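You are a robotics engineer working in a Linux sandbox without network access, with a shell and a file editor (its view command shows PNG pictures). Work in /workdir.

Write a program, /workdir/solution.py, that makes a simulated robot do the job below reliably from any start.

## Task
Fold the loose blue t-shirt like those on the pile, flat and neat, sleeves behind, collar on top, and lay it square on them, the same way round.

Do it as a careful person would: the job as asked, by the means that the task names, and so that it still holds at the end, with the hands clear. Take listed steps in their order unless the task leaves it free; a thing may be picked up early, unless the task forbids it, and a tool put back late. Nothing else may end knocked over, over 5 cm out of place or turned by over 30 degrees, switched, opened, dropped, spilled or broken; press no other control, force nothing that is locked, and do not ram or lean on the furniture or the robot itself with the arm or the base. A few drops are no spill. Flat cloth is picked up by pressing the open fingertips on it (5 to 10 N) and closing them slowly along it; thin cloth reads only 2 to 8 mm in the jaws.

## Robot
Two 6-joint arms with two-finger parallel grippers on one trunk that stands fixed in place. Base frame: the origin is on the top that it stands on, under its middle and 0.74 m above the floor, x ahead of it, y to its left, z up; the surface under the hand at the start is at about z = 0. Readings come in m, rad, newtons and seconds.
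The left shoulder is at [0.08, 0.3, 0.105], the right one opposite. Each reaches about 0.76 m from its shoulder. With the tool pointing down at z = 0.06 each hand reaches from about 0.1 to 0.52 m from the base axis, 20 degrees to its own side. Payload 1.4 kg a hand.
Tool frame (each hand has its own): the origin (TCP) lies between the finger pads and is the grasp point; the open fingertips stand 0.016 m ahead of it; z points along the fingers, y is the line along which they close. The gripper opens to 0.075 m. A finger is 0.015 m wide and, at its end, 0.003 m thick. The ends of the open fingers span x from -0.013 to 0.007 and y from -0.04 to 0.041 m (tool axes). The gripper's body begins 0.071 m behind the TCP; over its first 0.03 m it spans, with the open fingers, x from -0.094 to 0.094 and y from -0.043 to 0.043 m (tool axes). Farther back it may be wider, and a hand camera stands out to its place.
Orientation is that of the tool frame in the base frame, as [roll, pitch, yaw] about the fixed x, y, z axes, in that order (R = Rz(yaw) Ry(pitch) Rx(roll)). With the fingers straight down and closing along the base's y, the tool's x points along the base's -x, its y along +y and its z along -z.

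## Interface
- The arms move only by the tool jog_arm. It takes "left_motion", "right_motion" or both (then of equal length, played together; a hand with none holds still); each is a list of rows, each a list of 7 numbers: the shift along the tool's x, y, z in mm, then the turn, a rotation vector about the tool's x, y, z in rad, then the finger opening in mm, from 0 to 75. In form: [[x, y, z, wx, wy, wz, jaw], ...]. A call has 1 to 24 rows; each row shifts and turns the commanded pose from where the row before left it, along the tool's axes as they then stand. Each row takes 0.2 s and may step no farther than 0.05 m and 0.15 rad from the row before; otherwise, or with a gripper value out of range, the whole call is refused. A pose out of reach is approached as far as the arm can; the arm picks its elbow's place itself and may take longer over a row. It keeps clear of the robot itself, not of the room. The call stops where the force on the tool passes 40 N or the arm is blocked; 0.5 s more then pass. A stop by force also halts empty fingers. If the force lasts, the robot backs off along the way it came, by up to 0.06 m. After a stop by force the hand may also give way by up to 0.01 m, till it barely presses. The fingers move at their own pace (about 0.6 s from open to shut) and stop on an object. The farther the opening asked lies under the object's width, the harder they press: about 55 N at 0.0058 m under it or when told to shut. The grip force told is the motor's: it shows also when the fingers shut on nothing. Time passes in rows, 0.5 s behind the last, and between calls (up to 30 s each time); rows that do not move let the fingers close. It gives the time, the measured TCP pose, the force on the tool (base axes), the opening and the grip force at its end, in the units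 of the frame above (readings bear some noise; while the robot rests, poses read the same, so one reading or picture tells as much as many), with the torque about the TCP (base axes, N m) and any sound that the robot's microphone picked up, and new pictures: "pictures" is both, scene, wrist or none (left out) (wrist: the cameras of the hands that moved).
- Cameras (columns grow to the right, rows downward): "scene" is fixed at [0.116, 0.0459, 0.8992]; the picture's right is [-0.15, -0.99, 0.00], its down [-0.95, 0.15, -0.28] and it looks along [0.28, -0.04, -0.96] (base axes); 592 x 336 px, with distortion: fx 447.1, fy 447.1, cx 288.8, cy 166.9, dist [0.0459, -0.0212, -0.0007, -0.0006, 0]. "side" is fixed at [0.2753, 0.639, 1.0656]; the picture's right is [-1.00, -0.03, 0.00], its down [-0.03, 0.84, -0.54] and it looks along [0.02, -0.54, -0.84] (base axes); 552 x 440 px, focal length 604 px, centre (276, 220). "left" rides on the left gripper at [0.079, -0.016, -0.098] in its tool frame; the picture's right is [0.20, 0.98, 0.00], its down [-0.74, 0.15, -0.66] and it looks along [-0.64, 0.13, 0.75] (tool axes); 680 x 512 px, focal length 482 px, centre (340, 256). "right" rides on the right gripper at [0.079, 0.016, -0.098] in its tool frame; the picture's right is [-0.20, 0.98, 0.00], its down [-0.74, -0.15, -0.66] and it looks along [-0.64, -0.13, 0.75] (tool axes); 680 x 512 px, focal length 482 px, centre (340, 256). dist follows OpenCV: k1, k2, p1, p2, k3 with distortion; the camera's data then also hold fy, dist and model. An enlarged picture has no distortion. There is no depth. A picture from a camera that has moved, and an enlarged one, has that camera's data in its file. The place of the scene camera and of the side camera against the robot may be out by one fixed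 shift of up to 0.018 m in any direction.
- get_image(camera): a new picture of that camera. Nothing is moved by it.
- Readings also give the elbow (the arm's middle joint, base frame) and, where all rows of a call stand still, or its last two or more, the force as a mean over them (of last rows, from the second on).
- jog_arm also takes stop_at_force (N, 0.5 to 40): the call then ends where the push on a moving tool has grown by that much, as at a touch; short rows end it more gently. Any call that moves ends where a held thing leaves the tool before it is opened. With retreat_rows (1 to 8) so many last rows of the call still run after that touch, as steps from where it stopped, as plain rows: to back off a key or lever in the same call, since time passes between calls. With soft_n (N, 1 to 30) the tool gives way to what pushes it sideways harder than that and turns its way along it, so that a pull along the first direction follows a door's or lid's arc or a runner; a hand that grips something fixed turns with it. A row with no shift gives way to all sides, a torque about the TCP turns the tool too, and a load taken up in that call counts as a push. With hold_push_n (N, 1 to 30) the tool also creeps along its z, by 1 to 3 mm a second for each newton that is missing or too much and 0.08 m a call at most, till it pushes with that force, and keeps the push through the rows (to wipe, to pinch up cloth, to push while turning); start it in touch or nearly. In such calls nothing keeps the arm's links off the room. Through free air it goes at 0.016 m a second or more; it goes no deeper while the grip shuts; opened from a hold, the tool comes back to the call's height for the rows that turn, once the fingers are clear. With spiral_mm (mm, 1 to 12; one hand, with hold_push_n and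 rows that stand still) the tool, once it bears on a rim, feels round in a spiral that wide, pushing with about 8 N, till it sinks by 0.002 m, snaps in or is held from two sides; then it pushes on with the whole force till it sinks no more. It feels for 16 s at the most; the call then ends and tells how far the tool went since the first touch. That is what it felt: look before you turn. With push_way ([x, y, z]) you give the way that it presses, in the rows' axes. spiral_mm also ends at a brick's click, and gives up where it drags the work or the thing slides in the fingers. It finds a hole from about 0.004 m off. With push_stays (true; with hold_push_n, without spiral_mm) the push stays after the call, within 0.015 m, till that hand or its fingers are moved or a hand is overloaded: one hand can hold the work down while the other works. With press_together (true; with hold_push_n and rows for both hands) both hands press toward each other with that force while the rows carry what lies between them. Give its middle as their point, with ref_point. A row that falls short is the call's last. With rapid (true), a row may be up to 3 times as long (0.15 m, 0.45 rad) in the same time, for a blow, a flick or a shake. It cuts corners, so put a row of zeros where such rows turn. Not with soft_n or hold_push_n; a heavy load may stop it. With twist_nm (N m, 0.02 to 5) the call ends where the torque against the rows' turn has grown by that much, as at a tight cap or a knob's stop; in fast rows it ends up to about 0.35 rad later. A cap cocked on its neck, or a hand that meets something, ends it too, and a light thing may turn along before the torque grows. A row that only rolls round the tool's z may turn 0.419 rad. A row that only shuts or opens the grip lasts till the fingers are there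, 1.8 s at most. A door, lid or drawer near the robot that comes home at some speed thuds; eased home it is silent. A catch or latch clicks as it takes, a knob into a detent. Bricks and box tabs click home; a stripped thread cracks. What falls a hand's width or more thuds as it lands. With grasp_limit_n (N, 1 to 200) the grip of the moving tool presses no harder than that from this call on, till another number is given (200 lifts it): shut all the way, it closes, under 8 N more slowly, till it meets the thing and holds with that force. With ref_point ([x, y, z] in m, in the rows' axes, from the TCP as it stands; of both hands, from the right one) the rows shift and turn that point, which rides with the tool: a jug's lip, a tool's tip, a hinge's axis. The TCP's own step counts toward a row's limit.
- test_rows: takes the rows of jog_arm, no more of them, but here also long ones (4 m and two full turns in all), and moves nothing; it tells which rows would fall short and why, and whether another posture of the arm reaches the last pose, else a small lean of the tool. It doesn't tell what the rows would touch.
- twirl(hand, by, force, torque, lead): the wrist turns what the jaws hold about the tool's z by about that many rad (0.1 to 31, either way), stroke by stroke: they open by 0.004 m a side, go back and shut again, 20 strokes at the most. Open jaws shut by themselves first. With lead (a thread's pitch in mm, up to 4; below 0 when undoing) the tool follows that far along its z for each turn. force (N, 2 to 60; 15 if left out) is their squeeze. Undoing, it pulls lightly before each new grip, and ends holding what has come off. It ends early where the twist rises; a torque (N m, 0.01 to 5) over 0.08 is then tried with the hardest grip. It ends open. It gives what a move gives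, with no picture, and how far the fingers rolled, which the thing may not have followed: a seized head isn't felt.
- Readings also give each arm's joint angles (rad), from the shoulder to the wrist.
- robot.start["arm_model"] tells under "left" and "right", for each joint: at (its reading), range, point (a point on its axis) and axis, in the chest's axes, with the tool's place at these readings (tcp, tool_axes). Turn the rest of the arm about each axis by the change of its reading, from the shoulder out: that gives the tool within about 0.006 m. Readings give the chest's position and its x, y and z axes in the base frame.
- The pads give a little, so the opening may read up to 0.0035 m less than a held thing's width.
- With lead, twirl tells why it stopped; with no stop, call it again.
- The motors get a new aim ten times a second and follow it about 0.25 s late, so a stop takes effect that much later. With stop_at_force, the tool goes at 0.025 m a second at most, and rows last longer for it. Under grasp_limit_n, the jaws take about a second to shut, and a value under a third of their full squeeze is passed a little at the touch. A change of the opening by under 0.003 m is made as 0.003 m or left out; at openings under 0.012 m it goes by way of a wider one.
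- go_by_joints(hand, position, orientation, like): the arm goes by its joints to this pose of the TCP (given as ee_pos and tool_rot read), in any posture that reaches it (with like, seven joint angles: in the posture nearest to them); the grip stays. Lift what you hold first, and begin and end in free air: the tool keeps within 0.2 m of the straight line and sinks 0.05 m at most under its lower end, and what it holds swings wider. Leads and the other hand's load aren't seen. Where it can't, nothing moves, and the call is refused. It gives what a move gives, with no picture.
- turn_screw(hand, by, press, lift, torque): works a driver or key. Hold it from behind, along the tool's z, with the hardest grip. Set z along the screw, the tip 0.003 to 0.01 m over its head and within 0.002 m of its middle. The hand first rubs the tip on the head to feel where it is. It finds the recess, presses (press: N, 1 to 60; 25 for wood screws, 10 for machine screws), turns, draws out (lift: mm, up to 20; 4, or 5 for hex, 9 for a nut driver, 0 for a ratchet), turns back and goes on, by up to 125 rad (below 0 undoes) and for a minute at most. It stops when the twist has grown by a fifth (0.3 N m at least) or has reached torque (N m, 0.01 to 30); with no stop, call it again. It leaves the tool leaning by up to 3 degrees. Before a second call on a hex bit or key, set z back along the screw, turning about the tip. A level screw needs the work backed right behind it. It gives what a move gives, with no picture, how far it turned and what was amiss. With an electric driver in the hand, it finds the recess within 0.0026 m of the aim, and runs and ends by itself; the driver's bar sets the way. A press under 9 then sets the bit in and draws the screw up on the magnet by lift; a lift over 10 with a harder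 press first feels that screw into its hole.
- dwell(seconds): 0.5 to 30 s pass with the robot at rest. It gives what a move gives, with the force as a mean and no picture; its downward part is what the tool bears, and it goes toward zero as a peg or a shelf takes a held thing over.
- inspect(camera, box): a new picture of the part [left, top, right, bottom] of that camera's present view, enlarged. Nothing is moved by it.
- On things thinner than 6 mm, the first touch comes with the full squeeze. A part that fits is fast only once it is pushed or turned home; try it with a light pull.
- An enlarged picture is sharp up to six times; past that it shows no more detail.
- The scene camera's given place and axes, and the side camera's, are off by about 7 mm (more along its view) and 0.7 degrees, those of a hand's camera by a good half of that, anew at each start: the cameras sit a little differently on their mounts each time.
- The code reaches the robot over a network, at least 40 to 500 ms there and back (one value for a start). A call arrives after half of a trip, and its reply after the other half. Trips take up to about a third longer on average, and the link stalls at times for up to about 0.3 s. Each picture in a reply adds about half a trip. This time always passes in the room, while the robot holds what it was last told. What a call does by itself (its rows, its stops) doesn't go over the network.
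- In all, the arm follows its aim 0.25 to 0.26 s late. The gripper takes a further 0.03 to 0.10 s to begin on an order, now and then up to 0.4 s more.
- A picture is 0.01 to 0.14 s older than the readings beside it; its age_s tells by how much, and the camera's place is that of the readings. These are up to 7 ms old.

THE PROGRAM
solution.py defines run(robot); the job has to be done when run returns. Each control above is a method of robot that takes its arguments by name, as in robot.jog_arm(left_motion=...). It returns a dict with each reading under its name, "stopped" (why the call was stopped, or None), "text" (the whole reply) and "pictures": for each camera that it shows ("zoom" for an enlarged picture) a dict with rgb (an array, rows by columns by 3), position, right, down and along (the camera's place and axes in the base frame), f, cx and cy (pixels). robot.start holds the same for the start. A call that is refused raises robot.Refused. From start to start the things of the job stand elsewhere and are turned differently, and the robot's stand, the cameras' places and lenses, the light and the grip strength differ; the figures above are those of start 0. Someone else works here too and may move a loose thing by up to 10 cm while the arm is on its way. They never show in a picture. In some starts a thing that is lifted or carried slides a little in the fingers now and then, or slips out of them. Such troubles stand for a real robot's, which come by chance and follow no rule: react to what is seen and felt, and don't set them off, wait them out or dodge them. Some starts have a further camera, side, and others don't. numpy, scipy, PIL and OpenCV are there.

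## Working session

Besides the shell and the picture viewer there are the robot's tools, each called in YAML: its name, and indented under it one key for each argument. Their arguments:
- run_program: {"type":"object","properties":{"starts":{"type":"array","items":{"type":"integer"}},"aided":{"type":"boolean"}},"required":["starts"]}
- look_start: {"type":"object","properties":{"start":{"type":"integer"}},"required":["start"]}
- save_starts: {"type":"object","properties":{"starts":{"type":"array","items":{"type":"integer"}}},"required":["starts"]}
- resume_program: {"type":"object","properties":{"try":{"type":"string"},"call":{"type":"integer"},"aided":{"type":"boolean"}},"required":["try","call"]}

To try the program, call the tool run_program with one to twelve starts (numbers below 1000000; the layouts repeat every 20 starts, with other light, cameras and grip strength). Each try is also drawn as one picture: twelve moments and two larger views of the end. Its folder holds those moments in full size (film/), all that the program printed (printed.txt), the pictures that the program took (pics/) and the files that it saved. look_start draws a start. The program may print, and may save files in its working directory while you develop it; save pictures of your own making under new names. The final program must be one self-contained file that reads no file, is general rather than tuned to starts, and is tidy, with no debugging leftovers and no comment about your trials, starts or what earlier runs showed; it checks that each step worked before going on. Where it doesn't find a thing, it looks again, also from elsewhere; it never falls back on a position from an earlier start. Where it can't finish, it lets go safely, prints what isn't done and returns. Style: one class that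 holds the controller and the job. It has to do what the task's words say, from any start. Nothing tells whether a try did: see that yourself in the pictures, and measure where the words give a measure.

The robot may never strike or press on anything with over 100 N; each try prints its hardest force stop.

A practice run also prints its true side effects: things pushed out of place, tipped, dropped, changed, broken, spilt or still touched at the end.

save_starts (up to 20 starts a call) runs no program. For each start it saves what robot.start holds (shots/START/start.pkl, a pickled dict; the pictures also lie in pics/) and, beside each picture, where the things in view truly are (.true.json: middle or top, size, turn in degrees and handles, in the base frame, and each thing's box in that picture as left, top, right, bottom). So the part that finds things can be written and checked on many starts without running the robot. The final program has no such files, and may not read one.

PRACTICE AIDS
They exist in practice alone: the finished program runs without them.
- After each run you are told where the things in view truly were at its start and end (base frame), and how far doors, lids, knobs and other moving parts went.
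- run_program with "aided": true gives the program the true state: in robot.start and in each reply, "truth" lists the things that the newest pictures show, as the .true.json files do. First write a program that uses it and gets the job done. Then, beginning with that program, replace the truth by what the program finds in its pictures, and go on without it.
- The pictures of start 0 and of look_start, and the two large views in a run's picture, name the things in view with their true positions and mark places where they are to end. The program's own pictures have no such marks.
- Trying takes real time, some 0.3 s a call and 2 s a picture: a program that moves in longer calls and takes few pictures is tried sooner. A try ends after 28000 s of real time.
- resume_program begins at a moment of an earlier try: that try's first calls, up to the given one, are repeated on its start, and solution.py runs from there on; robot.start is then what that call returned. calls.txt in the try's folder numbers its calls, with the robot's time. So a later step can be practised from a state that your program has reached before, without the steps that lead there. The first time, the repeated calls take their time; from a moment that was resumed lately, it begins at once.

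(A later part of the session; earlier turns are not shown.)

View /workdir/tmp/m_scene0.png

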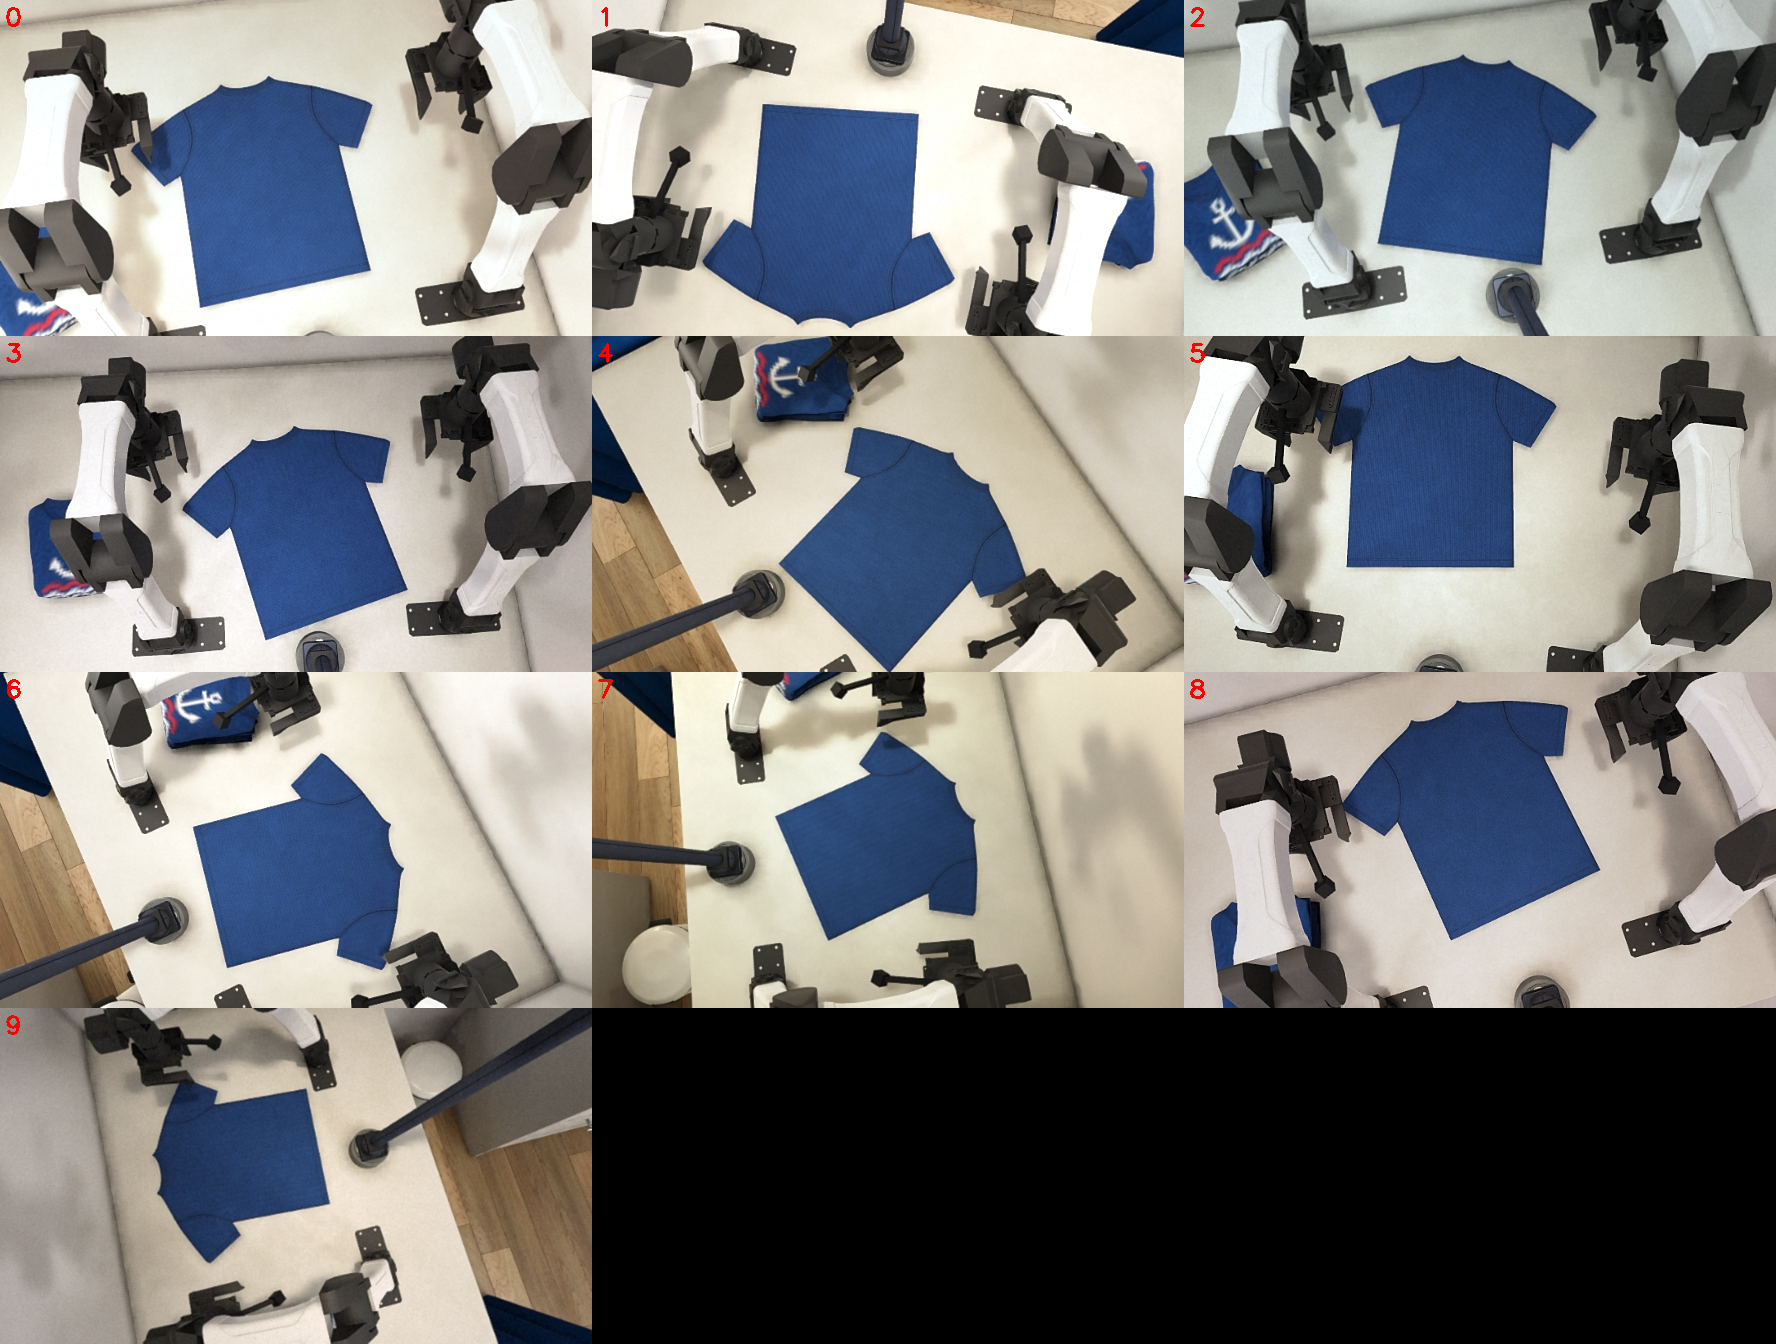

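View /workdir/tmp/m_scene1.png

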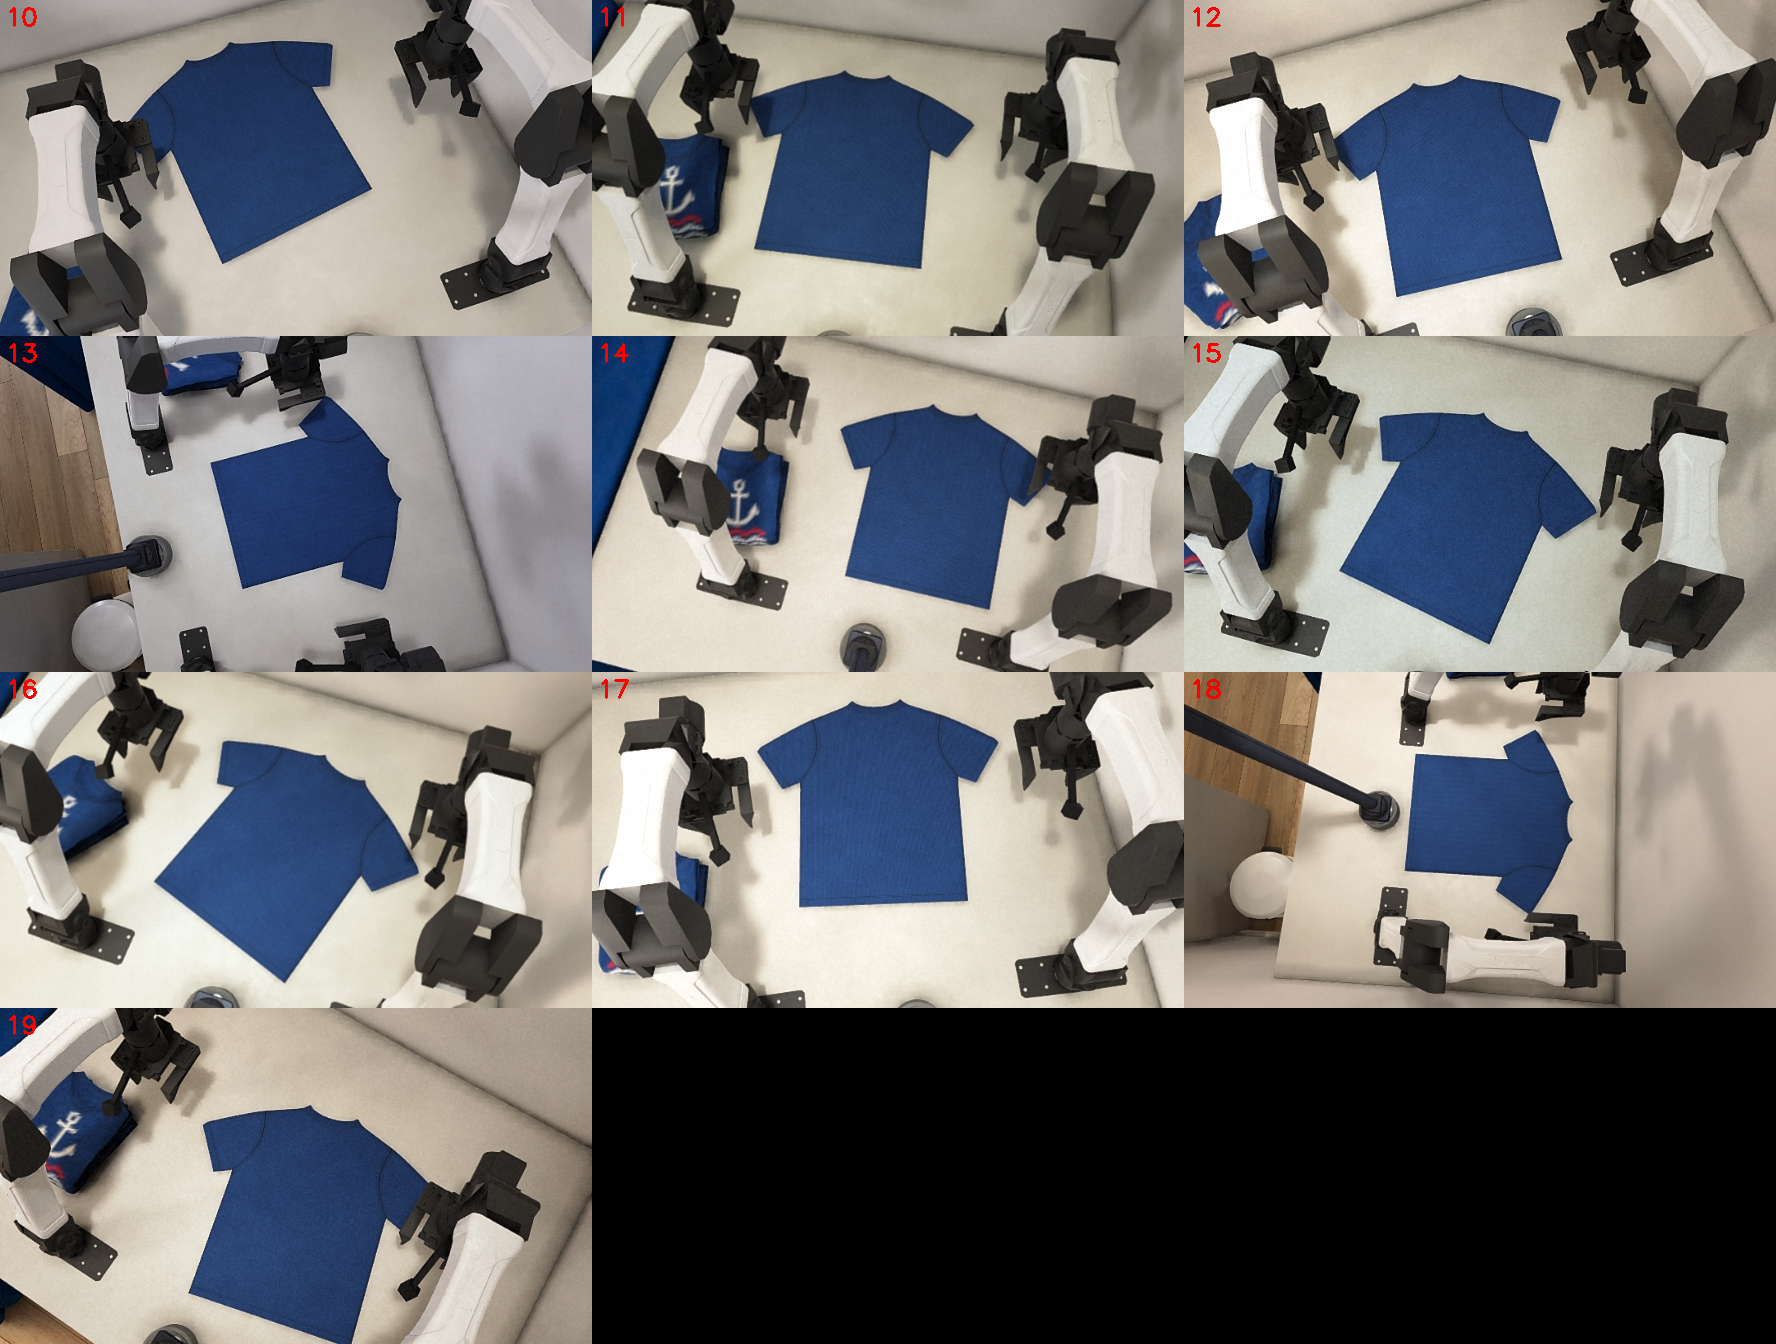

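```bash
cd /workdir; python3 -c "
import json,pickle,numpy as np
for s in range(20):
    T=json.load(open(f'shots/{s}/pics/000_scene.true.json'))['things']
    d=pickle.load(open(f'shots/{s}/start.pkl','rb'))
    t=T[0]
    oc=np.array(t['own_corners']); hem=(oc[0]+oc[1])/2; n=np.array(t['neck'])
    a=n-hem
    print(s,t['name'],'c',t['centre'][:2],'yaw %.0f'%np.degrees(np.arctan2(a[1],a[0])),'L %.3f W %.3f S %.3f'%(np.linalg.norm(a),np.linalg.norm(oc[0]-oc[1]),np.linalg.norm(oc[2]-oc[3])),'hem',oc[0,:2],oc[1,:2])
    print('    ',[(x['name'][:12],x['centre'],x.get('size'),x.get('yaw')) for x in T[1:]])
    print('    ',d['pictures']['scene']['position'],d['pictures']['scene']['along'],d['pictures']['scene']['f'],d['pictures']['side']['position'] if 'side' in d['pictures'] else None, d['arm_model']['left']['point'][0])
"
```

```text
0 blue t-shirt c [0.364, 0.051] yaw 3 L 0.434 W 0.333 S 0.505 hem [ 0.141 -0.126] [0.125 0.207]
     [('folded blue ', [0.236, 0.496, 0.031], [0.189, 0.229, 0.021], -62.0), ('folded blue ', [0.239, 0.484, 0.01], [0.189, 0.229, 0.021], -64.0)]
     [0.116  0.0459 0.8992] [ 0.2766 -0.043  -0.96  ] 447.1 [0.2753 0.639  1.0656] [0.06, 0.3, -0.0409]
1 blue t-shirt c [0.369, -0.043] yaw 9 L 0.435 W 0.333 S 0.505 hem [ 0.165 -0.242] [0.115 0.087]
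     [('folded blue ', [0.235, 0.492, 0.031], [0.189, 0.229, 0.021], -84.0), ('folded blue ', [0.237, 0.488, 0.01], [0.189, 0.229, 0.021], -87.0)]
     [0.3223 0.0469 0.9286] [-0.0823 -0.0175 -0.9965] 447.1 [0.3345 0.6778 1.0471] [0.06, 0.3, -0.0409]
2 blue t-shirt c [0.317, 0.018] yaw -17 L 0.434 W 0.333 S 0.505 hem [ 0.046 -0.072] [0.145 0.246]
     [('folded blue ', [0.255, 0.529, 0.031], [0.189, 0.229, 0.021], -62.0), ('folded blue ', [0.257, 0.517, 0.01], [0.189, 0.229, 0.021], -65.0)]
     [0.0074 0.0894 0.9234] [ 0.29   -0.0494 -0.9558] 447.1 [-0.516   0.6779  0.7138] [0.06, 0.3, -0.0409]
3 blue t-shirt c [0.305, 0.012] yaw 15 L 0.435 W 0.332 S 0.504 hem [ 0.124 -0.209] [0.038 0.112]
     [('folded blue ', [0.277, 0.518, 0.031], [0.189, 0.229, 0.021], -85.0), ('folded blue ', [0.279, 0.513, 0.01], [0.189, 0.229, 0.021], -87.0)]
     [0.1392 0.0614 0.9365] [ 0.2077 -0.0147 -0.9781] 409.7 [-0.2967  0.6851  0.8845] [0.06, 0.3, -0.0409]
4 blue t-shirt c [0.329, -0.058] yaw 16 L 0.435 W 0.333 S 0.505 hem [ 0.153 -0.283] [0.06  0.037]
     [('folded blue ', [0.317, 0.372, 0.031], [0.189, 0.229, 0.021], -115.0), ('folded blue ', [0.31, 0.37, 0.01], [0.189, 0.229, 0.021], -118.0)]
     [ 0.2443 -0.083   0.9286] [ 0.0763  0.1281 -0.9888] 421.7 [0.0576 0.6524 1.0471] [0.06, 0.3, -0.0409]
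5 blue t-shirt c [0.44, 0.081] yaw 8 L 0.434 W 0.333 S 0.505 hem [ 0.233 -0.115] [0.188 0.215]
     [('folded blue ', [0.241, 0.469, 0.031], [0.189, 0.229, 0.021], -74.0), ('folded blue ', [0.243, 0.466, 0.01], [0.189, 0.229, 0.021], -77.0)]
     [ 0.21   -0.0343  0.9115] [ 0.1616  0.0223 -0.9866] 447.1 [-0.1614  0.4311  0.5647] [0.06, 0.3, -0.0409]
6 blue t-shirt c [0.337, -0.035] yaw -10 L 0.434 W 0.333 S 0.505 hem [ 0.08  -0.158] [0.139 0.17 ]
     [('folded blue ', [0.297, 0.416, 0.031], [0.189, 0.229, 0.021], -104.0), ('folded blue ', [0.293, 0.407, 0.01], [0.189, 0.229, 0.021], -107.0)]
     [ 0.3073 -0.0372  0.9288] [ 0.0386  0.0831 -0.9958] 396.2 [-0.1387  0.4698  0.6153] [0.06, 0.3, -0.0409]
7 blue t-shirt c [0.378, 0.01] yaw 16 L 0.435 W 0.333 S 0.505 hem [ 0.202 -0.215] [0.109 0.105]
     [('folded blue ', [0.24, 0.534, 0.031], [0.189, 0.229, 0.021], -61.0), ('folded blue ', [0.242, 0.523, 0.01], [0.189, 0.229, 0.021], -64.0)]
     [ 0.3478 -0.1609  0.9102] [ 0.0287  0.1859 -0.9822] 374.5 [0.5576 0.3821 0.7554] [0.06, 0.3, -0.0409]
8 blue t-shirt c [0.414, 0.0] yaw 8 L 0.435 W 0.333 S 0.505 hem [ 0.208 -0.198] [0.161 0.132]
     [('folded blue ', [0.241, 0.47, 0.031], [0.189, 0.229, 0.021], -96.0), ('folded blue ', [0.239, 0.457, 0.01], [0.189, 0.229, 0.021], -99.0)]
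     [0.2285 0.0748 0.9264] [ 0.126  -0.0391 -0.9913] 447.1 [-0.1514  0.5209  0.5343] [0.06, 0.3, -0.0409]
9 blue t-shirt c [0.356, -0.066] yaw -4 L 0.434 W 0.333 S 0.504 hem [ 0.113 -0.216] [0.137 0.116]
     [('folded blue ', [0.313, 0.448, 0.031], [0.189, 0.229, 0.021], -87.0), ('folded blue ', [0.313, 0.441, 0.01], [0.189, 0.229, 0.021], -90.0)]
     [0.2503 0.1611 0.9266] [-0.045  -0.1683 -0.9847] 341.3 [-0.2211  0.6969  0.923 ] [0.06, 0.3, -0.0409]
10 blue t-shirt c [0.496, 0.056] yaw 9 L 0.435 W 0.334 S 0.503 hem [ 0.292 -0.144] [0.242 0.186]
     [('folded blue ', [0.27, 0.468, 0.031], [0.189, 0.229, 0.021], -122.0), ('folded blue ', [0.263, 0.466, 0.01], [0.189, 0.229, 0.021], -125.0)]
     [0.0994 0.1038 0.8649] [ 0.3188 -0.1002 -0.9425] 447.1 [0.6653 0.392  0.6948] [0.06, 0.3, -0.0409]
11 blue t-shirt c [0.413, 0.043] yaw 3 L 0.434 W 0.332 S 0.504 hem [ 0.189 -0.133] [0.175 0.199]
     [('folded blue ', [0.28, 0.39, 0.031], [0.189, 0.229, 0.021], -75.0), ('folded blue ', [0.282, 0.387, 0.01], [0.189, 0.229, 0.021], -77.0)]
     [-0.0102 -0.0745  0.8763] [ 0.4055  0.0658 -0.9117] 447.1 [-0.3462  0.632   0.8485] [0.06, 0.3, -0.0409]
12 blue t-shirt c [0.361, 0.033] yaw -6 L 0.435 W 0.333 S 0.505 hem [ 0.113 -0.108] [0.148 0.223]
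     [('folded blue ', [0.327, 0.524, 0.031], [0.189, 0.229, 0.021], -60.0), ('folded blue ', [0.329, 0.513, 0.01], [0.189, 0.229, 0.021], -62.0)]
     [0.0751 0.1165 0.9006] [ 0.2914 -0.0968 -0.9517] 447.1 [0.1278 0.6393 0.5564] [0.06, 0.3, -0.0409]
13 blue t-shirt c [0.428, 0.038] yaw 2 L 0.435 W 0.333 S 0.504 hem [ 0.202 -0.136] [0.191 0.197]
     [('folded blue ', [0.224, 0.483, 0.031], [0.189, 0.229, 0.021], -89.0), ('folded blue ', [0.223, 0.474, 0.01], [0.189, 0.229, 0.021], -92.0)]
     [ 0.3424 -0.0531  0.9157] [ 0.0218  0.0905 -0.9957] 353.3 [-0.3281  0.579   0.864 ] [0.06, 0.3, -0.0409]
14 blue t-shirt c [0.372, -0.079] yaw 2 L 0.435 W 0.333 S 0.505 hem [ 0.145 -0.252] [0.136 0.081]
     [('folded blue ', [0.259, 0.358, 0.031], [0.189, 0.229, 0.021], -76.0), ('folded blue ', [0.261, 0.356, 0.01], [0.189, 0.229, 0.021], -79.0)]
     [0.1662 0.0107 0.9396] [ 0.1614  0.0428 -0.986 ] 408.0 [-0.1967 -0.392   0.6753] [0.06, 0.3, -0.0409]
15 blue t-shirt c [0.386, 0.009] yaw -11 L 0.434 W 0.333 S 0.505 hem [ 0.126 -0.109] [0.192 0.217]
     [('folded blue ', [0.243, 0.469, 0.031], [0.189, 0.229, 0.021], -71.0), ('folded blue ', [0.245, 0.464, 0.01], [0.189, 0.229, 0.021], -74.0)]
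     [ 0.1212 -0.0747  0.8972] [ 0.3037  0.0728 -0.95  ] 447.1 [0.612  0.4596 0.6641] [0.06, 0.3, -0.0409]
16 blue t-shirt c [0.366, -0.02] yaw -18 L 0.435 W 0.333 S 0.504 hem [ 0.094 -0.107] [0.197 0.21 ]
     [('folded blue ', [0.276, 0.437, 0.031], [0.189, 0.229, 0.021], -119.0), ('folded blue ', [0.269, 0.435, 0.01], [0.189, 0.229, 0.021], -122.0)]
     [ 0.0734 -0.1248  0.9007] [ 0.3062  0.1064 -0.946 ] 447.1 [-0.0845  0.4869  0.6461] [0.06, 0.3, -0.0409]
17 blue t-shirt c [0.463, 0.008] yaw -6 L 0.435 W 0.334 S 0.504 hem [ 0.216 -0.135] [0.249 0.197]
     [('folded blue ', [0.28, 0.474, 0.031], [0.189, 0.229, 0.021], -92.0), ('folded blue ', [0.279, 0.463, 0.01], [0.189, 0.229, 0.021], -94.0)]
     [0.1292 0.0375 0.8896] [ 0.2599 -0.0334 -0.9651] 447.1 [0.6411 0.465  0.642 ] [0.06, 0.3, -0.0409]
18 blue t-shirt c [0.309, 0.015] yaw 1 L 0.435 W 0.333 S 0.504 hem [ 0.08  -0.155] [0.075 0.178]
     [('folded blue ', [0.237, 0.521, 0.031], [0.189, 0.229, 0.021], -77.0), ('folded blue ', [0.239, 0.519, 0.01], [0.189, 0.229, 0.021], -79.0)]
     [ 0.2609 -0.1972  0.9291] [-0.0131  0.1587 -0.9872] 347.6 [-0.3723  0.7121  0.8328] [0.06, 0.3, -0.0409]
19 blue t-shirt c [0.37, -0.066] yaw 14 L 0.434 W 0.333 S 0.505 hem [ 0.187 -0.285] [0.104 0.037]
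     [('folded blue ', [0.256, 0.432, 0.031], [0.189, 0.229, 0.021], -91.0), ('folded blue ', [0.255, 0.422, 0.01], [0.189, 0.229, 0.021], -93.0)]
     [ 0.2512 -0.1079  0.9116] [ 0.1809  0.114  -0.9769] 447.1 [0.0064 0.6222 1.0303] [0.06, 0.3, -0.0409]
```

View /workdir/tmp/m_side0.png

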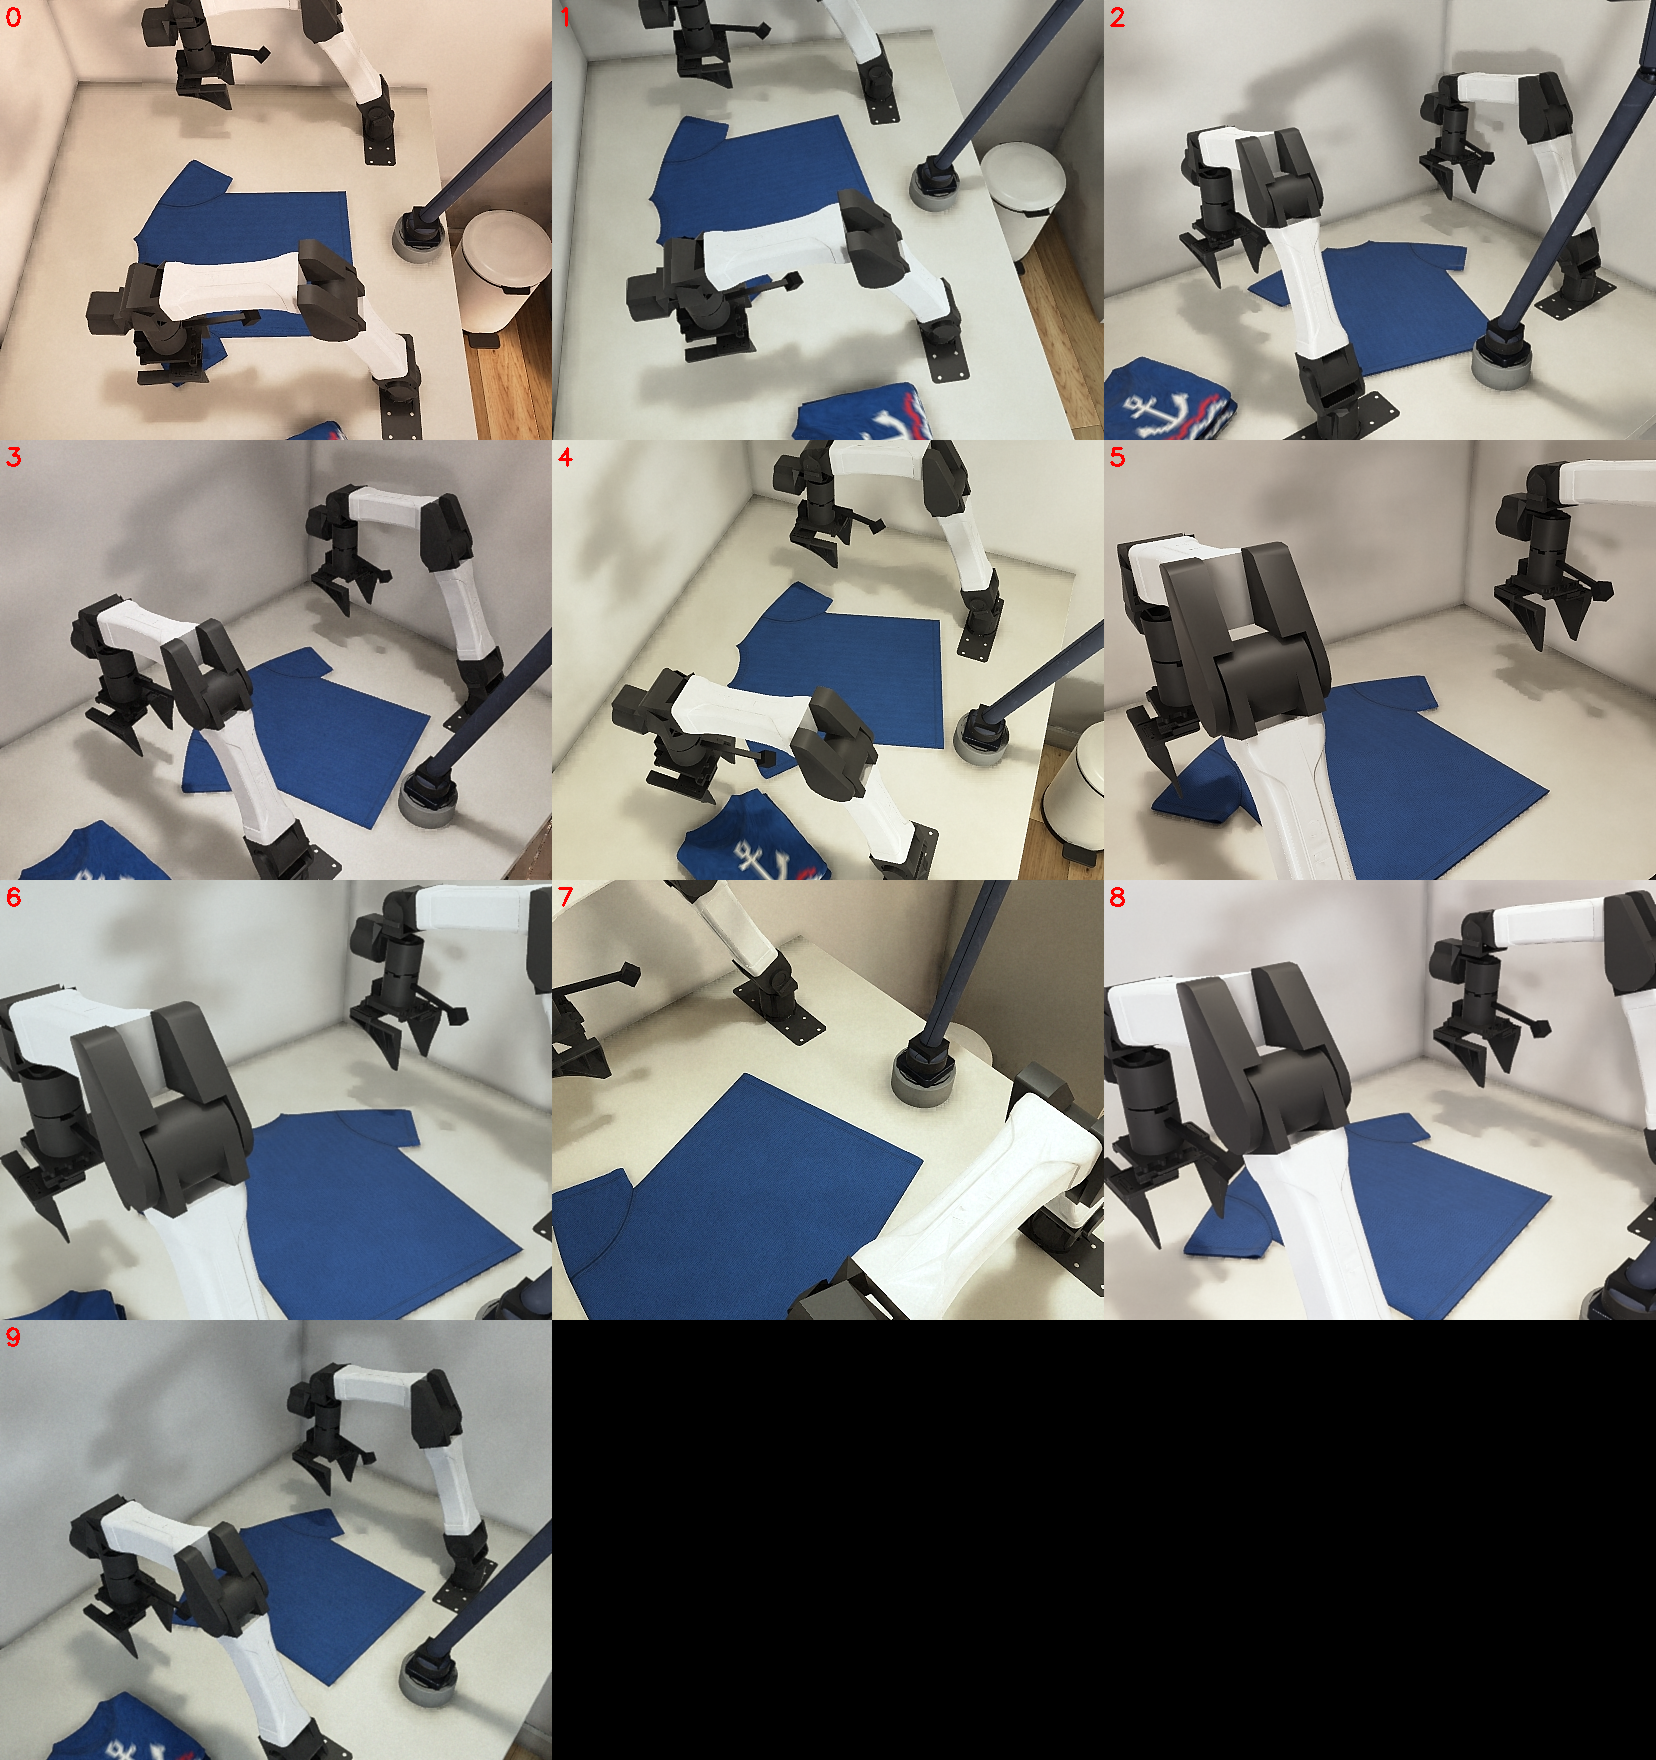

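View /workdir/tmp/m_side1.png

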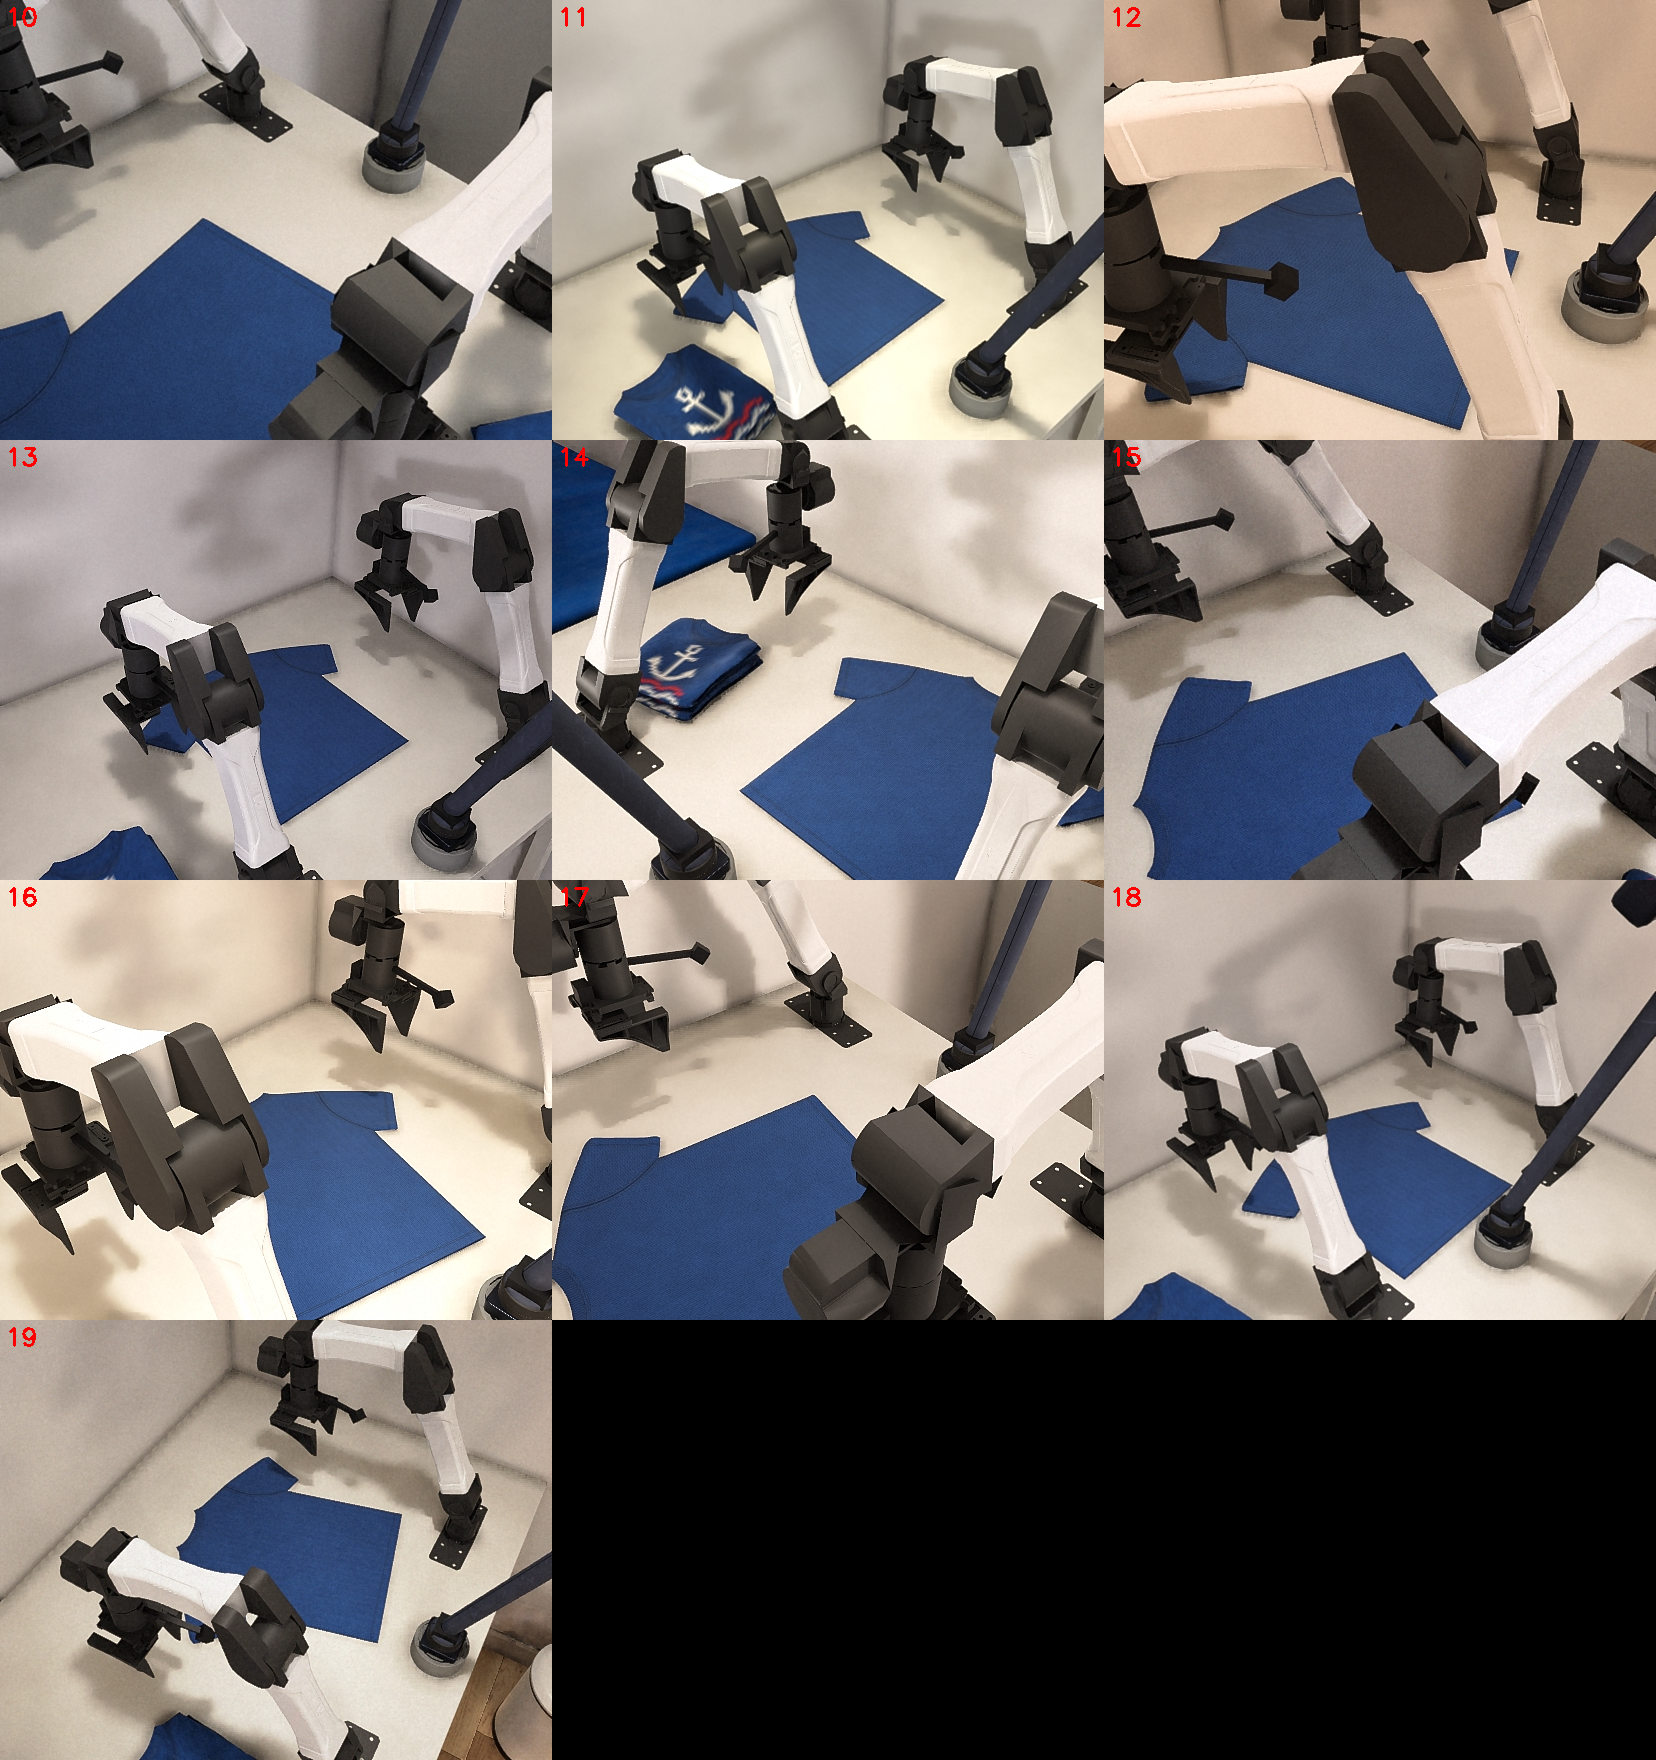

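```bash
mkdir -p /workdir/dev && cd /workdir && cat > dev/base.py <<'EOF'
import time, json
import numpy as np, cv2
from scipy.spatial.transform import Rotation as Rot

def rpy(r): return Rot.from_euler('xyz', r).as_matrix()
def Rz(a): return Rot.from_euler('z', a).as_matrix()
DOWN = np.diag([-1.0, 1.0, -1.0])
def tool(yaw, lean=0.0, lean_dir=0.0):
    """tool pointing down, yawed; leaned so the fingers point toward lean_dir"""
    ax = np.array([np.sin(lean_dir), -np.cos(lean_dir), 0.0])
    return Rot.from_rotvec(ax*lean).as_matrix() @ Rz(yaw) @ DOWN

class Kin:
    def __init__(s, m, chest):
        keep=[0,1,3,4,5,6]
        s.at=np.array(m['at'])[keep]; s.rng=np.array(m['range'])[keep]
        s.pt=np.array(m['point'])[keep]+chest; s.ax=np.array(m['axis'])[keep]
        s.ax/=np.linalg.norm(s.ax,axis=1)[:,None]
        s.tcp=np.array(m['tcp'])+chest; s.R=np.array(m['tool_axes']).T
    def fk(s,q,full=False):
        R=np.eye(3); t=np.zeros(3); P=[];A=[]
        for i in range(6):
            p=R@s.pt[i]+t; a=R@s.ax[i]; P.append(p);A.append(a)
            Q=cv2.Rodrigues(a*(q[i]-s.at[i]))[0]
            R=Q@R; t=Q@(t-p)+p
        p=R@s.tcp+t; T=R@s.R
        return (p,T,np.array(P),np.array(A)) if full else (p,T)
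    def ik(s,p,T,q0=None,margin=0.03,it=60):
        q=np.array(s.at if q0 is None else q0,float)
        for k in range(it):
            c,C,P,A=s.fk(q,True)
            e=np.r_[p-c,0.2*cv2.Rodrigues(T@C.T)[0].ravel()]
            if np.linalg.norm(e)<2e-4: break
            J=np.r_[np.cross(A,c-P).T,0.2*A.T]
            d=J.T@np.linalg.solve(J@J.T+1e-4*np.eye(6),e)
            d*=min(1,0.4/max(1e-9,np.abs(d).max()))
            q=np.clip(q+d,s.rng[:,0]+margin,s.rng[:,1]-margin)
        return q,np.linalg.norm(e)
EOF
cat > dev/e1.py <<'EOF'
def run(robot):
    t0=time.time()
    def show(tag,r):
        print(tag,'rt %.1f'%(time.time()-t0),'t',r['time'],r['stopped'],'L',r['left_ee_pos'],r['left_tool_rot'],r['left_contact_force'],r['left_gripper_width'],'R',r['right_ee_pos'],r['right_tool_rot'],r['right_contact_force'])
    show('start',robot.start)
    print(robot.start.keys())
    z=[0,0,0,0,0,0,75]
    for i in range(3):
        r=robot.jog_arm(left_motion=[z],right_motion=[z]); show('null',r)
    print(r['text']); print(r.keys())
    r=robot.jog_arm(left_motion=[[0,0,-25,0,0,0,75]]*4,right_motion=[[0,0,-25,0,0,0,75]]*4); show('up100',r)
    r=robot.jog_arm(left_motion=[[0,0,25,0,0,0,75]]*2,right_motion=[[0,0,25,0,0,0,75]]*2); show('down50',r)
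    r=robot.jog_arm(left_motion=[[0,0,-25,0,0,0,75]]*2,right_motion=[[0,0,-25,0,0,0,75]]*2); show('up50',r)
    r=robot.go_by_joints(hand='left',position=[0.27,0.42,0.2],orientation=list(Rot.from_matrix(tool(0.3,-0.3,0.3)).as_euler('xyz'))); show('gbj',r)
    print(r['text'])
    r=robot.get_image(camera='left'); show('img',r)
    print(r['text']); print(r.get('truth'))
    r=robot.get_image(camera='scene'); show('img',r)
    r=robot.go_by_joints(hand='left',position=[0.15,0.6,0.2],orientation=list(Rot.from_matrix(tool(1.2)).as_euler('xyz'))); show('gbj',r)
    r=robot.get_image(camera='scene'); show('img',r)
    r=robot.inspect(camera='side',box=[30,160,230,320]); show('img',r)
    r=robot.inspect(camera='scene',box=[80,80,240,240]); show('img',r)
    print({k:v for k,v in r['pictures']['zoom'].items() if k!='rgb'},r['pictures']['zoom']['rgb'].shape)
    r=robot.test_rows(left_motion=[[-500,0,0,0,0,0,75]]); print(r)
    r=robot.dwell(seconds=5); show('dwell',r)
EOF
cat dev/base.py dev/e1.py > solution.py
```

```text
(no output)
```

run_program:
  starts: [14]
  aided: true

```text
start 14: the program crashed; ended at 6 s after 7 calls; force stops 0; side effects: none; picture: runs/003_start14/film.png
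truly, at the start (base frame, m): blue t-shirt middle [0.372, -0.079, 0.002], its own corners (two of the hem, then the upper outer ends) [[0.145, -0.252, 0.002], [0.136, 0.081, 0.002], [0.48, 0.177, 0.003], [0.494, -0.328, 0.003]], the middle of its top edge [0.575, -0.073, 0.002], 100% lying open; folded blue t-shirt middle [0.259, 0.358, 0.031], turned -76.0 degrees; folded blue t-shirt middle [0.261, 0.356, 0.01], turned -79.0 degrees
truly, at the end (base frame, m): blue t-shirt middle [0.372, -0.079, 0.002], its own corners (two of the hem, then the upper outer ends) [[0.145, -0.252, 0.002], [0.136, 0.081, 0.002], [0.48, 0.177, 0.003], [0.494, -0.328, 0.003]], the middle of its top edge [0.575, -0.073, 0.002], 100% lying open; folded blue t-shirt middle [0.259, 0.358, 0.031], turned -76.0 degrees; folded blue t-shirt middle [0.261, 0.356, 0.01], turned -79.0 degrees
e: [-0.17, -0.48, -0.08]
left_torque: [-0.05, 0.03, -0.02]
left_gripper_width: 0.0749
left_finger_force: 0.1
left_joint angles: [0.014, 0.438, 0.0, 1.333, 1.375, 1.555, 0.016]
left_elbow: [0.192, 0.2979, 0.344]
right_ee_pos: [0.3987, -0.293, 0.1219]
right_tool_rot: [3.127, -0.014, 3.14]
right_contact_force: [-0.2, 0.3, 0.0]
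right_mean force: [-0.03, 0.42, -0.04]
right_torque: [0.0, 0.03, 0.03]
right_gripper_width: 0.0749
right_finger_force: 0.1
right_joint angles: [0.012, 0.449, 0.0, 1.288, 1.419, 1.557, 0.014]
right_elbow: [0.1939, -0.2981, 0.3429]
left joints allow a turn about the tool's z of: [2.094, -2.094]
right joints allow a turn about the tool's z of: [2.094, -2.094]
chest position: [-0.0003, 0.0001, 0.1049]
chest axes: [[1.0, 0.0, 0.0], [0.0, 1.0, 0.0], [0.0, 0.0, 1.0]]
dict_keys(['stopped', 'text', 'time', 'left_ee_pos', 'left_tool_rot', 'left_contact_force', 'left_mean force', 'left_torque', 'left_gripper_width', 'left_finger_force', 'left_joint angles', 'left_elbow', 'right_ee_pos', 'right_tool_rot', 'right_contact_force', 'right_mean force', 'right_torque', 'right_gripper_width', 'right_finger_force', 'right_joint angles', 'right_elbow', "left joints allow a turn about the tool's z of", "right joints allow a turn about the tool's z of", 'chest position', 'chest axes', 'truth', 'pictures'])
up100 rt 2.4 t 3.6 None L [0.4006, 0.2924, 0.1544] [-3.126, 0.025, -3.138] [-6.5, -0.1, -4.0] 0.0749 R [0.3998, -0.2927, 0.1487] [3.128, 0.002, 3.14] [-6.2, -0.3, -4.2]
down50 rt 3.0 t 4.7 None L [0.3929, 0.2923, 0.1056] [-3.128, -0.03, -3.138] [3.0, 0.3, 2.2] 0.0749 R [0.3917, -0.2926, 0.103] [3.128, -0.044, 3.14] [3.8, 0.2, 2.1]
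up50 rt 3.9 t 5.8 None L [0.4034, 0.2926, 0.1525] [-3.126, 0.035, -3.138] [-4.9, -0.4, -2.3] 0.0749 R [0.404, -0.2929, 0.1466] [3.128, 0.02, 3.14] [-5.0, 0.5, -3.4]
Traceback (most recent call last):
  File "solution.py", line 52, in run
    r=robot.go_by_joints(hand='left',position=[0.27,0.42,0.2],orientation=list(Rot.from_matrix(tool(0.3,-0.3,0.3)).as_euler('xyz'))); show('gbj',r)
Refused: it found no way there; nothing moved
```

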